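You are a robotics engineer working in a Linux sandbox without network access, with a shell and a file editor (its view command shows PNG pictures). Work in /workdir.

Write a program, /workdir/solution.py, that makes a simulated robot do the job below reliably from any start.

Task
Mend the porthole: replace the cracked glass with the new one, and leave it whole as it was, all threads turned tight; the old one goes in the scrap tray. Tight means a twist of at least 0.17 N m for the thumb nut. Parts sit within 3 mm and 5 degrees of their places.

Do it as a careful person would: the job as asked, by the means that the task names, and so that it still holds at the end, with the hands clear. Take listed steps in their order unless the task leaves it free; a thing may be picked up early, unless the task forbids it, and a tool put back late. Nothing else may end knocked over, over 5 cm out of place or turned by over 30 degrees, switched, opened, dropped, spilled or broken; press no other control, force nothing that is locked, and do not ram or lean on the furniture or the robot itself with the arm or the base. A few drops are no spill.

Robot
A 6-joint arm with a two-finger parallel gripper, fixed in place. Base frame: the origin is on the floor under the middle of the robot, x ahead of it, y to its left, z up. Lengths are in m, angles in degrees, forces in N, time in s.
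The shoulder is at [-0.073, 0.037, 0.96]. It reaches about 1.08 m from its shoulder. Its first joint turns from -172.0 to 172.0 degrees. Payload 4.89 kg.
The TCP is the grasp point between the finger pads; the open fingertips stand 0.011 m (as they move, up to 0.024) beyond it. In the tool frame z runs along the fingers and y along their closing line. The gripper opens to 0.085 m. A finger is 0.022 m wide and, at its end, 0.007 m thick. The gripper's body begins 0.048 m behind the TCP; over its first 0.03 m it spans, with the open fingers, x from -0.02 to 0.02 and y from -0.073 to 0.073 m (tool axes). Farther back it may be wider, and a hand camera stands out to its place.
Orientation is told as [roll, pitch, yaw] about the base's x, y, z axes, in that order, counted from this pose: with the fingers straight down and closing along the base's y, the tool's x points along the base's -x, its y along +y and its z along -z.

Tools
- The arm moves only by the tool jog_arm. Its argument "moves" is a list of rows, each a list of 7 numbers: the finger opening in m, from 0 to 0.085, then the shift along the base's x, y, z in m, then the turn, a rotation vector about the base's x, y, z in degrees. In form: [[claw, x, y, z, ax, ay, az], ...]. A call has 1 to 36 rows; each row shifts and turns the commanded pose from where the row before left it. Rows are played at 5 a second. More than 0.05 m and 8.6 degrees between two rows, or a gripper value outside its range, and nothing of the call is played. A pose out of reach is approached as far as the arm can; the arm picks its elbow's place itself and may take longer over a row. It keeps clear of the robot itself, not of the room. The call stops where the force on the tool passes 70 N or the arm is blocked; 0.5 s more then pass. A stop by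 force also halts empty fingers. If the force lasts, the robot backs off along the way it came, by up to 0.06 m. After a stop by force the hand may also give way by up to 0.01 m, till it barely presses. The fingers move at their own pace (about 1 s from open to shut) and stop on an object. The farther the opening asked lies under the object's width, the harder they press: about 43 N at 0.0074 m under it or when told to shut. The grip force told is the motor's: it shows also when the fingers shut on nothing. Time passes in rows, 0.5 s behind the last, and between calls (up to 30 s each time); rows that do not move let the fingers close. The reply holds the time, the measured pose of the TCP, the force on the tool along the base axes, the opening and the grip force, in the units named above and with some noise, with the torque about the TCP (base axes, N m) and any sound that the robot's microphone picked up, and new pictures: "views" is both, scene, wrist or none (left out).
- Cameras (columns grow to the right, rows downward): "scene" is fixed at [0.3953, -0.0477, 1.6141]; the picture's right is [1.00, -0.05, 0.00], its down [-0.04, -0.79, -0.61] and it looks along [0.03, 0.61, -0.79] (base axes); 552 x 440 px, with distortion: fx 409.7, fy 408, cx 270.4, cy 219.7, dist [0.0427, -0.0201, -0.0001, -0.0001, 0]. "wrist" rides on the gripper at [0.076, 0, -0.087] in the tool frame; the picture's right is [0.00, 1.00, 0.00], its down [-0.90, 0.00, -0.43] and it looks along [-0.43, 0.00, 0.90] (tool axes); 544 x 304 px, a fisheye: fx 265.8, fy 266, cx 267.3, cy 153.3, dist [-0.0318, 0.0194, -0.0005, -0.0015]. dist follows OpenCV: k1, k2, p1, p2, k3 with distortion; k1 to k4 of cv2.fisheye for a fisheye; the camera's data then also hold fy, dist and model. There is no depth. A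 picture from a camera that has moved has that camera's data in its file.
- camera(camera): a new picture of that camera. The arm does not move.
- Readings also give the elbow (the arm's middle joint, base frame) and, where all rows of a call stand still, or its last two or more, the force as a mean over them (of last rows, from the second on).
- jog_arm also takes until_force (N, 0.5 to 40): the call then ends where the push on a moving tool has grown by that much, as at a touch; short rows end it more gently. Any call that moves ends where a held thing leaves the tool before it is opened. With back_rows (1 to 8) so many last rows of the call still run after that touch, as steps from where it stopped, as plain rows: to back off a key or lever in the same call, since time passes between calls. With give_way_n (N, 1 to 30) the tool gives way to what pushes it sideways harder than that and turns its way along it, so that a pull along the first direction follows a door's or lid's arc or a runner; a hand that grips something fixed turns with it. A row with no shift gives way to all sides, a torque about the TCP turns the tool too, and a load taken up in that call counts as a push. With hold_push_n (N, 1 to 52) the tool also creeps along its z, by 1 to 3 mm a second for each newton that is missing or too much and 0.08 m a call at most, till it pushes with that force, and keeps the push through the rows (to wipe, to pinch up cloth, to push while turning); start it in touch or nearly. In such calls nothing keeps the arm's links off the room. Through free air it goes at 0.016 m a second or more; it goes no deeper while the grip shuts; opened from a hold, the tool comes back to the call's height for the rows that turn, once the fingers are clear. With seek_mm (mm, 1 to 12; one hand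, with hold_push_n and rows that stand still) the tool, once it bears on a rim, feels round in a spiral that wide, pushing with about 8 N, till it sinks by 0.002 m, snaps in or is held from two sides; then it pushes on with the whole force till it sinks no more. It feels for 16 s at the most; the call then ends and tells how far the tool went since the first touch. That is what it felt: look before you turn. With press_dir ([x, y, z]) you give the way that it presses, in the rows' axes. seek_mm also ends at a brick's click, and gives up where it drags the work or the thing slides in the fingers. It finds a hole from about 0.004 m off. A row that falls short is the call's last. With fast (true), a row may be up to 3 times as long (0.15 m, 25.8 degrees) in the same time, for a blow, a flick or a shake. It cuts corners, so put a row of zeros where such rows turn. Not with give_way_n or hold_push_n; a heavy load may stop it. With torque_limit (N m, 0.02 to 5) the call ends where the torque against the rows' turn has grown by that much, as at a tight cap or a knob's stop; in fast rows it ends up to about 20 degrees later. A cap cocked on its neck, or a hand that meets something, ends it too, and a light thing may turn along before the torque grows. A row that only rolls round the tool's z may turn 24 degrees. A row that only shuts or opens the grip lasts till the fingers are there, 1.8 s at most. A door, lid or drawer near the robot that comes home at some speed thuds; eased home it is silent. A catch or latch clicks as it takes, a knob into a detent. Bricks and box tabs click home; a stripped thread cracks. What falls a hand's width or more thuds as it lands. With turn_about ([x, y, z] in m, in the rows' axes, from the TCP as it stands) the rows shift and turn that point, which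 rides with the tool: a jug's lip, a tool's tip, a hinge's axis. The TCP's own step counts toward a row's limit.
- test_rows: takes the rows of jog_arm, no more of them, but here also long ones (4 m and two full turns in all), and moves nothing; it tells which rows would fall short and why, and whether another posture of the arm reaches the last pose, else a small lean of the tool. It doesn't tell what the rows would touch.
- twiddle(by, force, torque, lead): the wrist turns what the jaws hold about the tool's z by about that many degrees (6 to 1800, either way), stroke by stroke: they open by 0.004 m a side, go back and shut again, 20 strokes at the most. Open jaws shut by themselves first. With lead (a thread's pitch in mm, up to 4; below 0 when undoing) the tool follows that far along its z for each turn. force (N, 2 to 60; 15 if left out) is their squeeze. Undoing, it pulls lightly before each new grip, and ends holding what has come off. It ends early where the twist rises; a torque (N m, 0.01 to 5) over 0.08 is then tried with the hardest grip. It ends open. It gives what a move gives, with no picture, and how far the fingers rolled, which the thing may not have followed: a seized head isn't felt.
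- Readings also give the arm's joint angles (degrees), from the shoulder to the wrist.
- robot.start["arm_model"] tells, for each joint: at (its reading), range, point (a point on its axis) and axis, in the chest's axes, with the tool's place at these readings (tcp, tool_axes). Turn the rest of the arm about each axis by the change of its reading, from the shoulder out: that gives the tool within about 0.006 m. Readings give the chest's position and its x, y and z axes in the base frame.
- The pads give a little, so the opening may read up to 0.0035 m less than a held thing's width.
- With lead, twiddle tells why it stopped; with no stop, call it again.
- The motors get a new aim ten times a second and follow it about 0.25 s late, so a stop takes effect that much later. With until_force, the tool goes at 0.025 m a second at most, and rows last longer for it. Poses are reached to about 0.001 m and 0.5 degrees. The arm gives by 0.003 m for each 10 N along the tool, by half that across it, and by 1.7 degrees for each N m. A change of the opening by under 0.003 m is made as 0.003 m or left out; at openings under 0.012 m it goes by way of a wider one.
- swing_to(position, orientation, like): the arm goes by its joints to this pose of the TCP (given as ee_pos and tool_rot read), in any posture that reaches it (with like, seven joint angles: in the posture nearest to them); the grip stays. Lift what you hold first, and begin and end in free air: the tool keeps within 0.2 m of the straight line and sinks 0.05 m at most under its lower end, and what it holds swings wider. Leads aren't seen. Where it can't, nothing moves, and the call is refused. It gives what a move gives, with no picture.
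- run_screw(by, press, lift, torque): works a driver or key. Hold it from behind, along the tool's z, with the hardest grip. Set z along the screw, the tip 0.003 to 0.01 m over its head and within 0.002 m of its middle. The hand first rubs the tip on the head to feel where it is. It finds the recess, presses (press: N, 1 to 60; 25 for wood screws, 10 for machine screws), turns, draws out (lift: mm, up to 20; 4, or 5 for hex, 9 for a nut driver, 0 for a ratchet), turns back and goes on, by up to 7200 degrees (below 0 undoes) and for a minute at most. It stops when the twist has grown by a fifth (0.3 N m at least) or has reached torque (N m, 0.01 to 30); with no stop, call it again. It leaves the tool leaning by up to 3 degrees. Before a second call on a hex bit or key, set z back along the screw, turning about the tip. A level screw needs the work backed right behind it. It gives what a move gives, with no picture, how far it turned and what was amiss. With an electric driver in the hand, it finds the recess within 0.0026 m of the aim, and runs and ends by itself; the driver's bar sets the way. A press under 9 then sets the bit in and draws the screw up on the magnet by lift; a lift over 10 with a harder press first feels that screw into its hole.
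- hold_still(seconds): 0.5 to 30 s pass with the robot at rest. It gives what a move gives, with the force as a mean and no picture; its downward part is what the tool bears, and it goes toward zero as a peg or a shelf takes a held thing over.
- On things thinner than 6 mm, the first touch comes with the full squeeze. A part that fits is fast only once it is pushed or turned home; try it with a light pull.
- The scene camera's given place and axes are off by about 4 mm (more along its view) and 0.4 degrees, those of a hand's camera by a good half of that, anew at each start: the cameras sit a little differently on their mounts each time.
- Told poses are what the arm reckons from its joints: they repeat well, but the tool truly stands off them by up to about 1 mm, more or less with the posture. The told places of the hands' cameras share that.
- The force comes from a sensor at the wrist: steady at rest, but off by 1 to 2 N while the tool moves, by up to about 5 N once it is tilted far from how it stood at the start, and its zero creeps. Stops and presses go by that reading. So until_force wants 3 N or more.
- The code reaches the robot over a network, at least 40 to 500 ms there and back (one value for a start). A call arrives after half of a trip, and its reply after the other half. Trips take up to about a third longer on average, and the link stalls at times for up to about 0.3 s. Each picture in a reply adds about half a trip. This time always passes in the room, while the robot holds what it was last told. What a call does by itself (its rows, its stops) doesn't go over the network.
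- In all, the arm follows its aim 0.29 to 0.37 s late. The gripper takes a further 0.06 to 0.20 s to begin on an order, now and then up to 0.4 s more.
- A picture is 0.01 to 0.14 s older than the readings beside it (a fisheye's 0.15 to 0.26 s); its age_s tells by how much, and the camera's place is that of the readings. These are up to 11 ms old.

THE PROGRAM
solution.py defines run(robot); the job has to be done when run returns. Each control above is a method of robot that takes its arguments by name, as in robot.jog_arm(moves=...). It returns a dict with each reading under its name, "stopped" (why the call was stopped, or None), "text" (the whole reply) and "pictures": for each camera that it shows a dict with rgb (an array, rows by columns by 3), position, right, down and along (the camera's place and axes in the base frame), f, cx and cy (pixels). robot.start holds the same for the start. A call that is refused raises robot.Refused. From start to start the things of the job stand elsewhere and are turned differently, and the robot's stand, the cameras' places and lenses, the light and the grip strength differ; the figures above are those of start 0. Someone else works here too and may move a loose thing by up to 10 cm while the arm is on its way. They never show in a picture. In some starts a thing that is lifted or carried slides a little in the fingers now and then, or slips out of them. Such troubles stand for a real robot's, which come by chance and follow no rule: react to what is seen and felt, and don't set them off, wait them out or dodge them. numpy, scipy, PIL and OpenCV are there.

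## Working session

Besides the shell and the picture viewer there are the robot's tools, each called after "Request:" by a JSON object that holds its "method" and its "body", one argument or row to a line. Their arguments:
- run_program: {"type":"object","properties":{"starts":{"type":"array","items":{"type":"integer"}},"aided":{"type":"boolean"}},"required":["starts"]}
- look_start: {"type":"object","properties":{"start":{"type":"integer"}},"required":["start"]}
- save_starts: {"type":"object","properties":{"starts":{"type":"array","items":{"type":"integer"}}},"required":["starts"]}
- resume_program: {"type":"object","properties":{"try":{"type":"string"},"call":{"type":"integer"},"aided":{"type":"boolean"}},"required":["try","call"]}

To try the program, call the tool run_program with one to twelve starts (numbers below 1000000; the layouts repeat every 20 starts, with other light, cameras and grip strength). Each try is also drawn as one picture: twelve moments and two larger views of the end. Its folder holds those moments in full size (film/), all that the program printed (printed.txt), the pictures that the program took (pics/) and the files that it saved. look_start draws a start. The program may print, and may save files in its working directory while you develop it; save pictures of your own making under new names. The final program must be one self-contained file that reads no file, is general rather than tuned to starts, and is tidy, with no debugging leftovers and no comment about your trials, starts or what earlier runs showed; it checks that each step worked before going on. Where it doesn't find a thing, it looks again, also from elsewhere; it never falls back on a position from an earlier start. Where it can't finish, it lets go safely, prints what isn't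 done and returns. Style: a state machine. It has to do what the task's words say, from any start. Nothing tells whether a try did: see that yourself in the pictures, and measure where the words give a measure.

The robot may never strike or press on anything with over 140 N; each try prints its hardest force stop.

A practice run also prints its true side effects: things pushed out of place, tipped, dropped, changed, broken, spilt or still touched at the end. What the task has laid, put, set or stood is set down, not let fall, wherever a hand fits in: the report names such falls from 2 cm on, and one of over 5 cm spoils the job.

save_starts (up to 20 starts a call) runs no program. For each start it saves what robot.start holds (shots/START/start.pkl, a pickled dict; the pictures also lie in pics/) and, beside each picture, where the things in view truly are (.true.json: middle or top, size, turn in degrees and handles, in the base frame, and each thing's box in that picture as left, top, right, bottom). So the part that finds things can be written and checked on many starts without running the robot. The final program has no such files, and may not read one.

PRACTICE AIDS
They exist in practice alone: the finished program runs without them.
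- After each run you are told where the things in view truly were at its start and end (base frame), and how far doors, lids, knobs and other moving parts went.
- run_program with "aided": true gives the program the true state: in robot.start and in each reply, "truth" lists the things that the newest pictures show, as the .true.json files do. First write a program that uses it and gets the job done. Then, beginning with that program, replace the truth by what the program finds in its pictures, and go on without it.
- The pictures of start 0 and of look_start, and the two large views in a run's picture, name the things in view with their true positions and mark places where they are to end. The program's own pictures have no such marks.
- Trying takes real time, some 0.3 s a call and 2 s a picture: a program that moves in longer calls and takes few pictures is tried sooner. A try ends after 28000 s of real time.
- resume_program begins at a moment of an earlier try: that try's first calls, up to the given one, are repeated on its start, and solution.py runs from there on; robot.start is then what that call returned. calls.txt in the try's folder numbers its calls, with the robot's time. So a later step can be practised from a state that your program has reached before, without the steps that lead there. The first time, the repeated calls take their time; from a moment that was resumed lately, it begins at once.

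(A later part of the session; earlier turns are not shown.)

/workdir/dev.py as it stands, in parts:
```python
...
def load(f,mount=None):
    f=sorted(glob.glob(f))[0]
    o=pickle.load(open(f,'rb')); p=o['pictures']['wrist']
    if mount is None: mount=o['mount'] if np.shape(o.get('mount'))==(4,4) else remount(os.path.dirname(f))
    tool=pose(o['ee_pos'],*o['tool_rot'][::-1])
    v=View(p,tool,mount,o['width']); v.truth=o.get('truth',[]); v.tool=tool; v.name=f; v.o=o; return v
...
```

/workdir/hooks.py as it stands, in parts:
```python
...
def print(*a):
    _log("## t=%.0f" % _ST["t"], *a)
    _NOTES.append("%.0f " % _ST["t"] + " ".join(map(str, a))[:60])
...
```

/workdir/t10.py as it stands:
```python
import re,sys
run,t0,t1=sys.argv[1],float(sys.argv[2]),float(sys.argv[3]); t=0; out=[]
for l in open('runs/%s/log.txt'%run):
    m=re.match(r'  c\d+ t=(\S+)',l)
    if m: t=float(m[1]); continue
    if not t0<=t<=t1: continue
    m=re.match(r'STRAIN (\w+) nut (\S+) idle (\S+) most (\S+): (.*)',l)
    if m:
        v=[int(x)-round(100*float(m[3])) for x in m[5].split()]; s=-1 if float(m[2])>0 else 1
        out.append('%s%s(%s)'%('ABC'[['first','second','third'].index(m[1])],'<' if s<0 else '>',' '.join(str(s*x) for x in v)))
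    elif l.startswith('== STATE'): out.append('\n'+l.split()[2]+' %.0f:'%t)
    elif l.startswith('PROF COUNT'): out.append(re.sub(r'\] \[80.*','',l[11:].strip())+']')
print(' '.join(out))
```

```bash
cd /workdir && cat > t11.py <<'EOF'
import pickle,re,sys,numpy as np
cases=[('019_start260','R closed'),('019_start263','R guard'),('019_start266','R bezel'),('031_start467','R closed'),('020_start286','R old'),('020_start291','R old'),('031_start471','R old'),('031_start461','R old'),('031_start473','R old'),('031_start460','? old'),('030_start451','N old'),('031_start462','N old'),('031_start466','N old'),('031_start472','N old'),
('020_start281','N new'),('020_start290','N new'),('020_start292','N new'),('020_start293','N new'),('021_start302','N new'),('030_start440','N new'),('030_start452','N new'),('031_start475','N new'),('031_start479','N new'),('032_start480','N new'),('032_start481','N new')]
for r,tag in cases:
    n=None;seen=False
    for l in open('runs/%s/log.txt'%r):
        m=re.match(r'  pic (\d+)',l)
        if m: n=int(m[1])
        if l.startswith('PROF first nut from'): break
    o=pickle.load(open('runs/%s/%03d.pkl'%(r,n),'rb')); T={t['name']:t for t in o['truth']}
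    f=T['porthole frame']; c=np.array(f['centre'])
    g=min((T[k] for k in('glass','cracked glass') if k in T),key=lambda t:np.linalg.norm(np.array(t['centre'])-c))
    out=[]
    for t in (g,T['porthole gasket'],T['porthole bezel'],T['porthole guard']):
        d=np.array(t['centre'])-c
        if t['size'][0]>0.09: a=np.radians(t['yaw']+90); d[:2]-=0.01175*np.array([np.cos(a),np.sin(a)])
        out.append('%+.0f%+.0f y%4d %d/%d/%d'%(1000*d[0],1000*d[1],(t['yaw']-f['yaw']+180)%360-180,*[round(1000*z)%100 for z in(t['foot_top_z'][0],t['centre'][2],t['foot_top_z'][1])]))
    print(r[-3:],tag.ljust(8),' | '.join(out))
EOF
python3 t11.py; for r in 020_start282 020_start289 020_start280; do tail -4 runs/$r/log.txt | cut -c1-150; done; grep PROF runs/031_start460/log.txt | cut -c1-150 | tail -7;  grep PROF runs/031_start462/log.txt | cut -c1-150 | tail -5
```

```text
260 R closed +0+0 y   0 68/76/84 | +0+0 y   0 79/83/88 | +0+0 y   0 87/92/97 | +0+0 y   0 96/6/17
263 R guard  +0+0 y  -1 68/76/84 | +0+0 y  -1 79/83/87 | +0-0 y  -1 87/92/96 | +0+0 y   0 96/6/16
266 R bezel  +0+0 y  -1 68/76/84 | +0+0 y  -1 79/83/87 | +0-0 y  -1 87/92/96 | +0-0 y   0 96/6/16
467 R closed +0+0 y   0 68/76/84 | +0+0 y   0 79/83/87 | +0-0 y   0 87/92/96 | +0-0 y   0 96/6/16
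286 R old    +0+0 y  20 68/76/84 | +1+0 y   0 79/83/87 | +1-0 y   0 87/92/96 | +0-0 y   0 96/6/16
291 R old    +0+0 y   0 68/76/84 | +0+0 y   0 79/83/87 | +0+0 y   0 87/92/96 | +0+0 y   0 96/6/16
471 R old    +0+0 y  36 68/76/84 | -1+0 y   0 79/83/87 | -1-1 y   0 87/92/96 | -1+0 y   0 96/6/16
461 R old    +0+1 y -10 68/76/84 | +1+1 y  -1 79/83/87 | +1+1 y  -1 87/92/96 | +0+1 y  -1 96/6/16
473 R old    +0+1 y  12 68/76/84 | +0+0 y   0 79/83/87 | +0+1 y   0 87/92/96 | +0+1 y   0 96/6/16
460 ? old    +1+1 y  12 68/76/84 | +1+0 y   0 79/83/87 | +0+1 y   0 87/92/96 | +0-0 y   0 96/6/16
451 N old    +0+1 y  -1 68/76/84 | +0+1 y   0 79/84/88 | +0+1 y   0 87/92/97 | +0+1 y   0 96/7/17
462 N old    +0+0 y  17 68/76/84 | +0+0 y   0 79/84/88 | +1+1 y   0 87/92/97 | -0-0 y   0 96/7/17
466 N old    +0+1 y  71 68/76/84 | +0+1 y   0 79/84/88 | +0+1 y   0 87/92/97 | -1+1 y   0 96/7/17
472 N old    +1+0 y   9 68/76/84 | +1+1 y   0 79/84/88 | +1+0 y  -1 87/92/97 | +1-0 y   0 96/7/17
281 N new    +0+1 y -57 68/76/84 | +0+1 y   0 79/83/87 | +0+1 y   0 87/92/96 | +0+1 y   0 96/6/16
290 N new    +0+0 y 178 68/76/84 | +0+0 y   0 79/83/87 | +0+0 y   0 87/92/96 | -1+0 y   0 96/6/16
292 N new    +0+1 y  43 68/76/84 | +1+1 y   0 79/83/87 | +1+1 y   0 87/92/96 | +1+1 y   0 96/6/16
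293 N new    +1+0 y 125 68/76/84 | +1+1 y   0 79/83/87 | +1+1 y   0 87/92/96 | +1+1 y   0 96/6/16
302 N new    +0+1 y   7 68/76/84 | +0+1 y   0 79/83/87 | +1+2 y   0 87/92/96 | -0+1 y   0 96/6/16
440 N new    -1+0 y -82 68/76/84 | +0+0 y   0 79/84/88 | +0+0 y   0 87/92/97 | -1+0 y   0 96/7/17
452 N new    +0+0 y  42 68/76/84 | +0+0 y   0 79/83/87 | +0-0 y   0 87/92/96 | +0-0 y   0 96/6/16
475 N new    -1+0 y   0 68/76/84 | -1+0 y   0 79/83/87 | -1+0 y   0 87/92/96 | +0+1 y   0 96/6/16
479 N new    +0+1 y   0 68/76/84 | +1+1 y   1 79/83/87 | +0+1 y   1 87/92/96 | +0+0 y   0 96/6/16
480 N new    +1+1 y -81 68/76/84 | +1+0 y   0 79/83/87 | +0+0 y   0 87/92/96 | +0+0 y   0 96/6/16
481 N new    +0+1 y -58 68/76/84 | +1+0 y   0 79/83/87 | +0+1 y   0 87/92/96 | +0+1 y   0 96/6/16
## t=1252 Done: the porthole has its new glass and is tight; the old glass is in the tray.
  c535 t=1253.4 n=1  [0.5719, 0.4701, 0.8603] [-0.3, -0.1, 11.4] F [-0.4, -0.3, -0.1] Tz -0.02 w 0.0119 0.0 q7 20.1 
  c536 t=1254.8 n=3  [0.572, 0.4702, 0.8945] [-0.3, -0.1, 11.4] F [-0.8, -0.4, -0.1] Tz -0.02 w 0.0119 0.1 q7 20.1 
  c537 t=1256.0 n=2  [0.5721, 0.4702, 0.9401] [-0.2, 0.1, 11.4] F [-0.5, -0.1, 0.1] Tz -0.01 w 0.0119 0.0 q7 20.1 
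## t=1269 Done: the porthole has its new glass and is tight; the old glass is in the tray.
  c499 t=1270.3 n=1  [0.6223, 0.4708, 0.8604] [0.0, 0.0, -9.9] F [-0.5, 0.4, -0.9] Tz 0.0 w 0.012 0.1 q7 39.3 
  c500 t=1271.8 n=3  [0.6218, 0.4703, 0.8956] [0.0, 0.0, -9.9] F [-0.6, 0.5, -1.1] Tz 0.0 w 0.012 0.0 q7 39.3 
  c501 t=1273.2 n=2  [0.622, 0.4708, 0.9401] [0.0, 0.0, -9.9] F [-0.5, 0.4, -0.8] Tz -0.02 w 0.012 0.1 q7 39.3 
## t=1586 Not done: fit guard, fit nuts, tighten nuts, test nuts
  c535 t=1587.8 n=1  [0.4813, 0.4487, 0.8604] [-0.1, 0.2, 100.0] F [0.3, 0.8, -0.2] Tz -0.03 w 0.0121 0.1 q7 -65.7 
  c536 t=1589.3 n=3  [0.4807, 0.4485, 0.8951] [-0.1, 0.2, 100.0] F [0.1, 0.4, -0.1] Tz -0.03 w 0.0121 0.1 q7 -65.7 
  c537 t=1590.5 n=2  [0.4809, 0.4487, 0.9405] [-0.2, 0.2, 100.0] F [-0.2, 0.6, -0.2] Tz -0.02 w 0.0121 0.1 q7 -65.7 
PROF COUNT seat [191] [808] [('gasket', 783, 0), (' bezel', 792, 0), (' guard', 806, 0)] t=724
PROF catches second nut 0.7 True
PROF COUNT down [-360, -130] [809, 808] [('gasket', 783, 0), (' bezel', 792, 0), (' guard', 806, 0)] t=838
PROF second nut from -130 to -2: 0 -1 1 0 2 2 2 1 3 0 2 2 2 9 18 25 Fz 0.1
PROF second nut from -2 to -41: -12 -16 -24 -22 -14 -11 -4 -2 Fz 1.0
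PROF second nut from -41 to 28: 3 9 13 16 20 26 22 33 26 21 14 1 22 31 Fz -0.4
PROF COUNT seat [-360, 3] [809, 807] [('gasket', 784, 0), (' bezel', 792, 0), (' guard', 807, 0)] t=883
PROF COUNT down [-359, -130] [808, 808] [('gasket', 783, 0), (' bezel', 792, 0), (' guard', 806, 0)] t=1006
PROF second nut from -130 to -2: 3 2 2 2 4 1 2 1 2 2 3 3 2 9 16 23 Fz -0.4
PROF second nut from -2 to -41: -8 -14 -21 -16 -12 -6 -4 -2 Fz -0.4
PROF second nut from -41 to 28: 2 6 10 16 20 26 25 40 37 28 15 10 18 42 Fz -1.4
PROF COUNT seat [-359, 6] [808, 807] [('gasket', 784, 0), (' bezel', 792, 0), (' guard', 807, 0)] t=1060
```

```bash
cd /workdir && for r in 020_start282 020_start289 020_start286 020_start291 020_start281; do echo "--- $r"; grep PROF runs/$r/log.txt | grep -v -E 'catches|touch|glass' | sed 's/PROF //;s/ nut from//' | sed -E 's/\[0\.[0-9]+, 0\.[0-9]+, (0\.[0-9]+)\]/\1/g' | sed -E "s/\[\('gasket.*guard', ([0-9.]+, [0-9]+)\)\]/G\1/" | cut -c1-170 | head -9; done; grep 'PROF NUTS' runs/019_start260/log.txt | cut -c1-50
```

```text
--- 020_start282
first 2030 to 2350: 3 3 4 4 4 2 3 3 3 3 3 3 4 2 2 4 2 3 2 4 3 2 4 1 5 4 4 3 3 4 4 4 4 4 4 5 3 3 4 5 3 3 2 3 3 4 4 4 3 3 3 3 4 3 4 4 5 4 5 4 2 3 3 4 Fz 0.6
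NUTS seat ['-71 z807', '-', '-'] G0.807, 2
second 2030 to 2200: 3 4 8 16 27 26 29 29 29 21 12 13 30 37 28 29 21 11 6 31 32 27 26 18 1 19 34 39 32 23 14 8 26 43 Fz -0.1
second 2200 to 2181: -1 2 -24 -19 Fz 0.4
second 2181 to 2220: 20 26 28 32 28 22 12 13 Fz 0.5
NUTS seat ['-68 z807', '-132 z808', '-'] G0.806, 1
third 2030 to 2350: 6 19 14 9 19 21 23 26 32 35 22 20 12 13 26 32 30 29 20 13 12 26 16 17 16 11 17 22 27 30 27 27 23 15 6 10 33 33 26 24 20 8 3 23 32 27 31 22 15 1 17 37 
NUTS seat ['-67 z807', '-126 z808', '150 z808'] G0.806, 0
--- 020_start289
first 2031 to 2350: 1 3 3 3 3 5 4 4 4 2 3 2 4 4 3 4 3 3 4 4 3 2 3 2 3 4 4 5 3 5 5 4 4 3 4 5 3 4 3 2 4 4 4 4 5 4 3 4 3 3 4 3 3 6 3 3 3 4 4 5 4 3 5 2 Fz -0.1
NUTS seat ['-65 z807', '-', '-'] G0.807, 2
second 2030 to 2224: 3 5 3 4 5 15 11 7 17 20 22 22 26 25 19 9 15 29 30 30 25 19 8 11 32 39 23 19 15 3 18 31 36 27 22 12 12 32 40 Fz -0.6
second 2224 to 2206: -12 -23 -20 -18 Fz 0.0
second 2206 to 2245: 8 9 20 20 29 24 13 3 Fz -0.4
NUTS seat ['-59 z807', '-160 z808', '-'] G0.806, 1
third 2030 to 2084: 20 13 13 34 39 32 24 13 9 31 41 Fz -0.2
third 2084 to 2065: -9 -5 -5 -7 Fz -0.4
third 2065 to 2105: 10 9 31 38 32 25 14 5 Fz -0.5
--- 020_start286
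first 2031 to 2180: 3 5 4 3 4 3 3 4 4 3 3 3 3 4 3 3 2 3 3 3 5 10 16 15 6 16 23 25 28 44 Fz 0.4
first 2180 to 2161: -14 -24 -22 -17 Fz 0.5
first 2161 to 2180: 23 17 27 44 Fz 0.5
NUTS seat ['121 z807', '-', '-'] G0.806, 0
second 2030 to 2350: 2 2 2 2 2 2 2 2 2 2 2 2 4 2 2 2 4 4 2 4 6 10 16 22 22 12 8 24 26 36 36 28 20 8 14 39 38 28 18 6 15 38 38 24 18 8 14 36 38 28 18 6 14 38 38 30 18 8 12
NUTS seat ['121 z807', '124 z807', '-'] G0.806, 0
third 2031 to 2184: 4 3 2 1 1 2 2 3 5 7 3 3 2 2 3 3 3 6 9 3 6 11 17 21 26 20 14 4 24 28 44 Fz 1.0
third 2184 to 2166: -19 -30 -26 -21 Fz 0.2
third 2166 to 2184: 24 26 26 43 Fz -0.6
--- 020_start291
first 2030 to 2350: 3 1 2 1 1 3 1 2 0 1 1 2 0 1 2 0 4 3 1 4 3 8 15 17 23 24 25 30 27 16 11 8 28 30 26 20 12 9 28 30 26 21 11 8 27 32 26 18 9 7 28 31 26 20 10 4 26 31 25 1
NUTS seat ['134 z807', '-', '-'] G0.806, 0
second 2030 to 2349: 2 2 3 2 2 4 3 2 1 4 3 3 2 2 2 7 4 2 5 5 5 5 9 14 19 18 24 17 9 15 26 28 33 28 21 15 6 22 31 28 21 15 5 22 33 22 20 11 2 23 31 26 19 12 3 22 33 27 20 
NUTS seat ['134 z807', '144 z807', '-'] G0.806, 0
third 2031 to 2200: 2 3 3 3 3 2 1 4 3 2 4 1 3 3 2 3 3 5 3 3 4 4 5 8 14 20 25 30 32 27 18 4 23 42 Fz -0.9
third 2200 to 2181: -19 -29 -27 -24 Fz -0.1
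third 2181 to 2200: 23 28 28 41 Fz -0.8
NUTS seat ['134 z807', '144 z807', '132 z807'] G0.806, 0
--- 020_start281
first 2031 to 2351: 3 2 2 2 3 2 3 2 2 3 2 1 1 2 2 3 3 2 2 2 2 2 2 2 2 1 2 3 2 1 2 2 3 4 2 2 0 3 2 2 3 3 4 1 2 2 2 2 2 2 2 4 2 1 2 2 1 2 2 2 3 2 3 3 Fz 1.1
NUTS seat ['-60 z807', '-', '-'] G0.807, 2
second 2030 to 2350: 21 34 27 23 15 4 23 38 29 24 17 8 20 37 31 25 18 11 16 32 28 26 20 12 13 30 35 27 20 9 11 25 35 29 22 12 8 27 36 30 23 12 3 22 33 4 6 8 12 15 13 23 3
NUTS seat ['-49 z807', '-57 z808', '-'] G0.806, 1
third 2030 to 2350: 24 19 12 5 26 34 31 28 19 10 19 37 31 29 22 12 11 30 1 6 5 5 7 10 10 31 32 27 21 17 5 23 33 15 16 19 16 13 17 18 20 29 25 19 14 10 28 26 7 11 19 25 18
NUTS seat ['-24 z807', '-48 z808', '160 z808'] G0.806, 0
PROF NUTS start ['-97 z807', '-97 z807', '-97 z807
PROF NUTS seat ['132 z807', '-97 z807', '-98 z807'
PROF NUTS seat ['170 z808', '-98 z807', '-98 z807'
PROF NUTS seat ['43 z807', '-98 z807', '-98 z807']
```

```bash
cd /workdir && cat > t12.py <<'EOF'
import pickle,re,sys,glob,numpy as np
for d in sorted(sum([glob.glob('runs/%s_*'%r) for r in sys.argv[1:]],[])):
    st=None;n=None;marks=[]
    for l in open(d+'/log.txt'):
        m=re.match(r'  pic (\d+)',l)
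        if m: n=int(m[1])
        if l.startswith('== STATE') or l.startswith('PROF COUNT down'):
            if st in('fit_bezel','fit_guard','fit_nuts'): marks.append((st[4],n))
            if l.startswith('=='): st=l.split()[2]
    out=[];last=None
    for s,n in marks[:7]:
        if n==last: continue
        last=n
        try: T={t['name']:t for t in pickle.load(open('%s/%03d.pkl'%(d,n),'rb'))['truth']}
        except Exception: continue
        if 'porthole gasket' in T:
            t=T['porthole gasket']; out.append(s+':%d/%d'%(round(1000*t['centre'][2])%100,round(1000*t['foot_top_z'][1])%100))
    if out: print(d[-3:],' '.join(out))
EOF
python3 t12.py 024 027 030 031 032 | grep -E '84/|/88' ; python3 t12.py 024 027 030 031 032 | wc -l
```

```text
362 b:84/88 g:84/88 n:84/88 n:83/87 n:83/87
366 b:84/88 g:84/88 n:84/88 n:84/88 n:84/88 n:83/87 n:83/87
369 b:84/88 g:84/88 n:84/88 n:83/87 n:83/87
375 b:84/88 g:84/88 n:83/87 n:83/87 n:83/87 n:83/87
379 b:84/88 g:84/88 n:84/88 n:84/88 n:84/88
381 b:84/88 g:84/88 n:84/88 n:84/88 n:83/87 n:83/87
383 b:44/48 b:44/48 b:84/88 g:83/87 n:83/87 n:83/87 n:83/87
384 b:44/48 b:83/87 g:83/87 n:83/87 n:83/87 n:83/88 n:83/88
396 b:84/88 g:84/88 n:83/87 n:83/87 n:83/87 n:83/87
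398 b:84/88 g:84/88 n:84/88 n:83/87 n:83/88 n:83/88
440 b:83/87 g:84/88
451 b:84/88 g:84/88
462 b:84/88 g:84/88 g:83/87
466 b:84/88 g:84/88 g:84/88 g:83/87
472 b:84/88 g:84/88 g:83/87
475 b:83/87 g:83/87 g:84/88
479 b:83/87 g:83/87 g:84/88
482 b:83/87 g:83/87 g:83/88 g:83/87
486 b:84/88 g:84/88 g:84/88 g:83/88 g:83/88
487 b:83/87 g:83/87 g:83/88 g:83/88
489 b:83/87 g:83/87 g:83/88 g:83/87
491 b:84/88 g:83/87
493 b:84/88 g:84/88 g:83/87
51
```

```bash
cd /workdir && for d in runs/038_*; do echo -n "${d: -3} "; python3 t10.py ${d#runs/} 0 3000 | grep -m1 '^tighten' | python3 -c "
import sys,re
l=sys.stdin.read()
print([5*sum(len(m.split()) for m in re.findall(c+r'>\(([^)]*)\)',l))-130 for c in 'ABC'])"; grep 'LOWER.* nut' $d/log.txt | tail -3 | awk '{printf "%s ", $NF}'; echo; done | paste - -; echo; for d in runs/024_* runs/027_* runs/029_*; do grep -m1 'COUNT stalled' $d/log.txt | cut -c19-80; done | head -40
```

```text
500 [30, 55, 20]	-0.5 -0.2 1.3 
501 [30, 5, 20]	3.8 3.5 1.5 
502 [30, 25, 10]	0.4 0.0 0.0 
503 [165, -95, 125]	0.5 0.6 -0.0 
504 [75, 40, 10]	1.4 1.1 1.3 
505 [45, 25, 20]	-0.2 -0.3 -0.2 
506 [100, -115, 185]	0.3 0.9 1.2 
507 [45, 45, 10]	0.6 0.4 0.7 
508 [45, 10, 20]	1.4 1.0 0.7 
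509 [45, 25, 25]	0.2 0.4 1.0 
510 [35, 20, 30]	0.5 0.9 0.8 
511 [75, 45, 10]	5.4 2.6 -0.0 

 [51, 12, -11] [807, 807, 807] [(1.0, 0)] t=1093
 [17, -1, 12] [807, 807, 807] [(2.0, 0)] t=1083
 [52, 7, -8] [807, 807, 807] [(1.0, 0)] t=1256
 [53, 5, -6] [807, 807, 807] [(2.0, 0)] t=1264
 [57, 29, -10] [807, 807, 807] [(1.0, 0)] t=1333
 [248, 23, 8] [808, 807, 807] [(0.0, 0)] t=1323
 [29, 23, 20] [807, 807, 807] [(2.0, 0)] t=1101
 [61, 38, -8] [807, 807, 807] [(1.0, 0)] t=1170
 [11, 24, 16] [807, 807, 807] [(1.0, 0)] t=1226
 [43, 21, -17] [807, 807, 807] [(1.0, 0)] t=1114
 [49, 8, 7] [807, 807, 807] [(1.0, 0)] t=1145
 [68, 213, 39] [807, 808, 807] [(1.0, 0)] t=1328
 [301, 68, -99] [807, 807, 808] [(1.0, 1)] t=1360
 [58, 34, 19] [807, 807, 807] [(1.0, 0)] t=1529
 [64, 24, -6] [807, 807, 807] [(1.0, 0)] t=1405
 [34, 34, -1] [807, 807, 807] [(1.0, 0)] t=1476
 [69, 39, -6] [807, 807, 807] [(2.0, 0)] t=1233
 [58, 34, 37] [807, 807, 807] [(1.0, 0)] t=1501
 [59, 44, 20] [807, 807, 807] [(1.0, 0)] t=1120
 [57, 29, 38] [807, 807, 807] [(1.0, 0)] t=1219
```

```bash
cd /workdir && sed -n '/^class Guard/,/^class Tray/p' src/b_things.py | head -70; grep -n -A6 "def finger_reach" src/*.py
```

```text
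class Guard(Part):
    radius, width, opening, squeeze, grip = 0.056, 0.0157, 0.030, 0.006, (0, 0, 0.037)
    folds = 3
    marks = np.vstack([ring(EDGE, 0.0077, 0.02, 12), ring(GREY, 0.004, 0.02, 4),
                       repeated(3, ring(EDGE, 0.0089, 0.004, 12, centre=LUG, span=(-155, 155)),
                                ring(HOLE, 0.0033, 0.004, 6, centre=LUG),
                                ring(GREY, 0.006, 0.004, 5, centre=LUG),
                                line(GREY, (0.012, 0, 0.012), (0.036, 0, 0.004), 3))])
    blocks = [drum(0.008, 0.006, 0.02),
              *around(3, drum(0.009, 0, 0.004, LUG),
                      box((0.008, 0.024), (-0.002, 0.002), (0.008, 0.013)),
                      box((0.024, 0.04), (-0.002, 0.002), (0.003, 0.008)))]


class Bezel(Part):
    radius, width, opening, squeeze, grip = 0.056, 0.060, 0.072, 0.050, (0.002, 0, 0.021)
    folds = 3
    belly = 0.008
    marks = np.vstack([ring(EDGE, 0.0199, 0.009, 30), ring(BRASS, 0.025, 0.009, 12),
                       repeated(3, ring(EDGE, 0.0295, 0.009, 10, span=(16, 104)),
                                ring(EDGE, 0.0088, 0.009, 10, centre=LUG, span=(-130, 130)),
                                ring(HOLE, 0.0035, 0.009, 6, centre=LUG),
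                                line(EDGE, (0.031, 0.0061, 0.009), (0.04, 0.0061, 0.009), 2),
                                line(EDGE, (0.031, -0.0061, 0.009), (0.04, -0.0061, 0.009), 2),
                                ring(BRASS, 0.006, 0.009, 3, centre=LUG))])
    blocks = [*hoop(0.02, 0.03, 0.009),
              *around(3, drum(0.009, 0, 0.009, LUG), box((0.03, 0.04), (-0.006, 0.006), (0, 0.009)))]


class Gasket(Part):
    """It is soft, so it is taken by its wall, with one finger inside. The bezel presses it home."""
    radius, width, opening, squeeze, grip = 0.029, 0.0115, 0.022, 0.005, (0, 0.0235, 0.0262)
    askew, sure = 8, 0.5
    marks = np.vstack([ring(EDGE, 0.0288, 0.008, 36, wall=True), ring(EDGE, 0.021, 0.008, 30),
                       ring(RED, 0.025, 0.008, 16)])
    blocks = hoop(0.021, 0.029, 0.008)


class Glass(Part):
    radius, width, opening, squeeze, grip = 0.026, 0.0518, 0.066, 0.043, (0, 0, 0.029)
    sure = 0.7
    marks = np.vstack([glass_rim(0.0163, 1), glass_rim(0.0075, -1)])
    blocks = [drum(0.026, 0, 0.016)]


class Relief:
    """The heights of the table and of some things on it, on a grid of millimetres."""
    SIZE = 1600
    CORNER = np.array([-0.3, -0.5])

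    def __init__(self, things):
        self.grid = np.full((self.SIZE, self.SIZE), TABLE, np.float32)
        self.blocks = [apply(thing.where, block) for thing in things if thing.where is not None
                       for block in thing.blocks]
        for block in sorted(self.blocks, key=lambda corners: corners[:, 2].max()):
            hull = cv2.convexHull(self.cells(block).astype(np.int32))
            cv2.fillConvexPoly(self.grid, hull, float(block[:, 2].max()))

    def solid(self):
        """The space that the things fill, in layers of cubes of two millimetres."""
        solid = np.zeros((50, self.SIZE // 2, self.SIZE // 2), np.uint8)
        for block in self.blocks:
            hull = cv2.convexHull(self.cells(block).astype(np.int32) // 2)
            for layer in solid[self.layers(block).min():self.layers(block).max() + 1]:
                cv2.fillConvexPoly(layer, hull, 1)
        return solid

    @staticmethod
    def layers(points):
src/a_vision.py:58:def finger_reach(opening):
src/a_vision.py-59-    """How far the fingertips stand beyond the TCP."""
src/a_vision.py-60-    return np.sqrt(0.0575 ** 2 - (opening / 2 - 0.0055) ** 2) - 0.033
src/a_vision.py-61-
src/a_vision.py-62-
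src/a_vision.py-63-# ---------------------------------------------------------------------------------------------
src/a_vision.py-64-# Pictures
```

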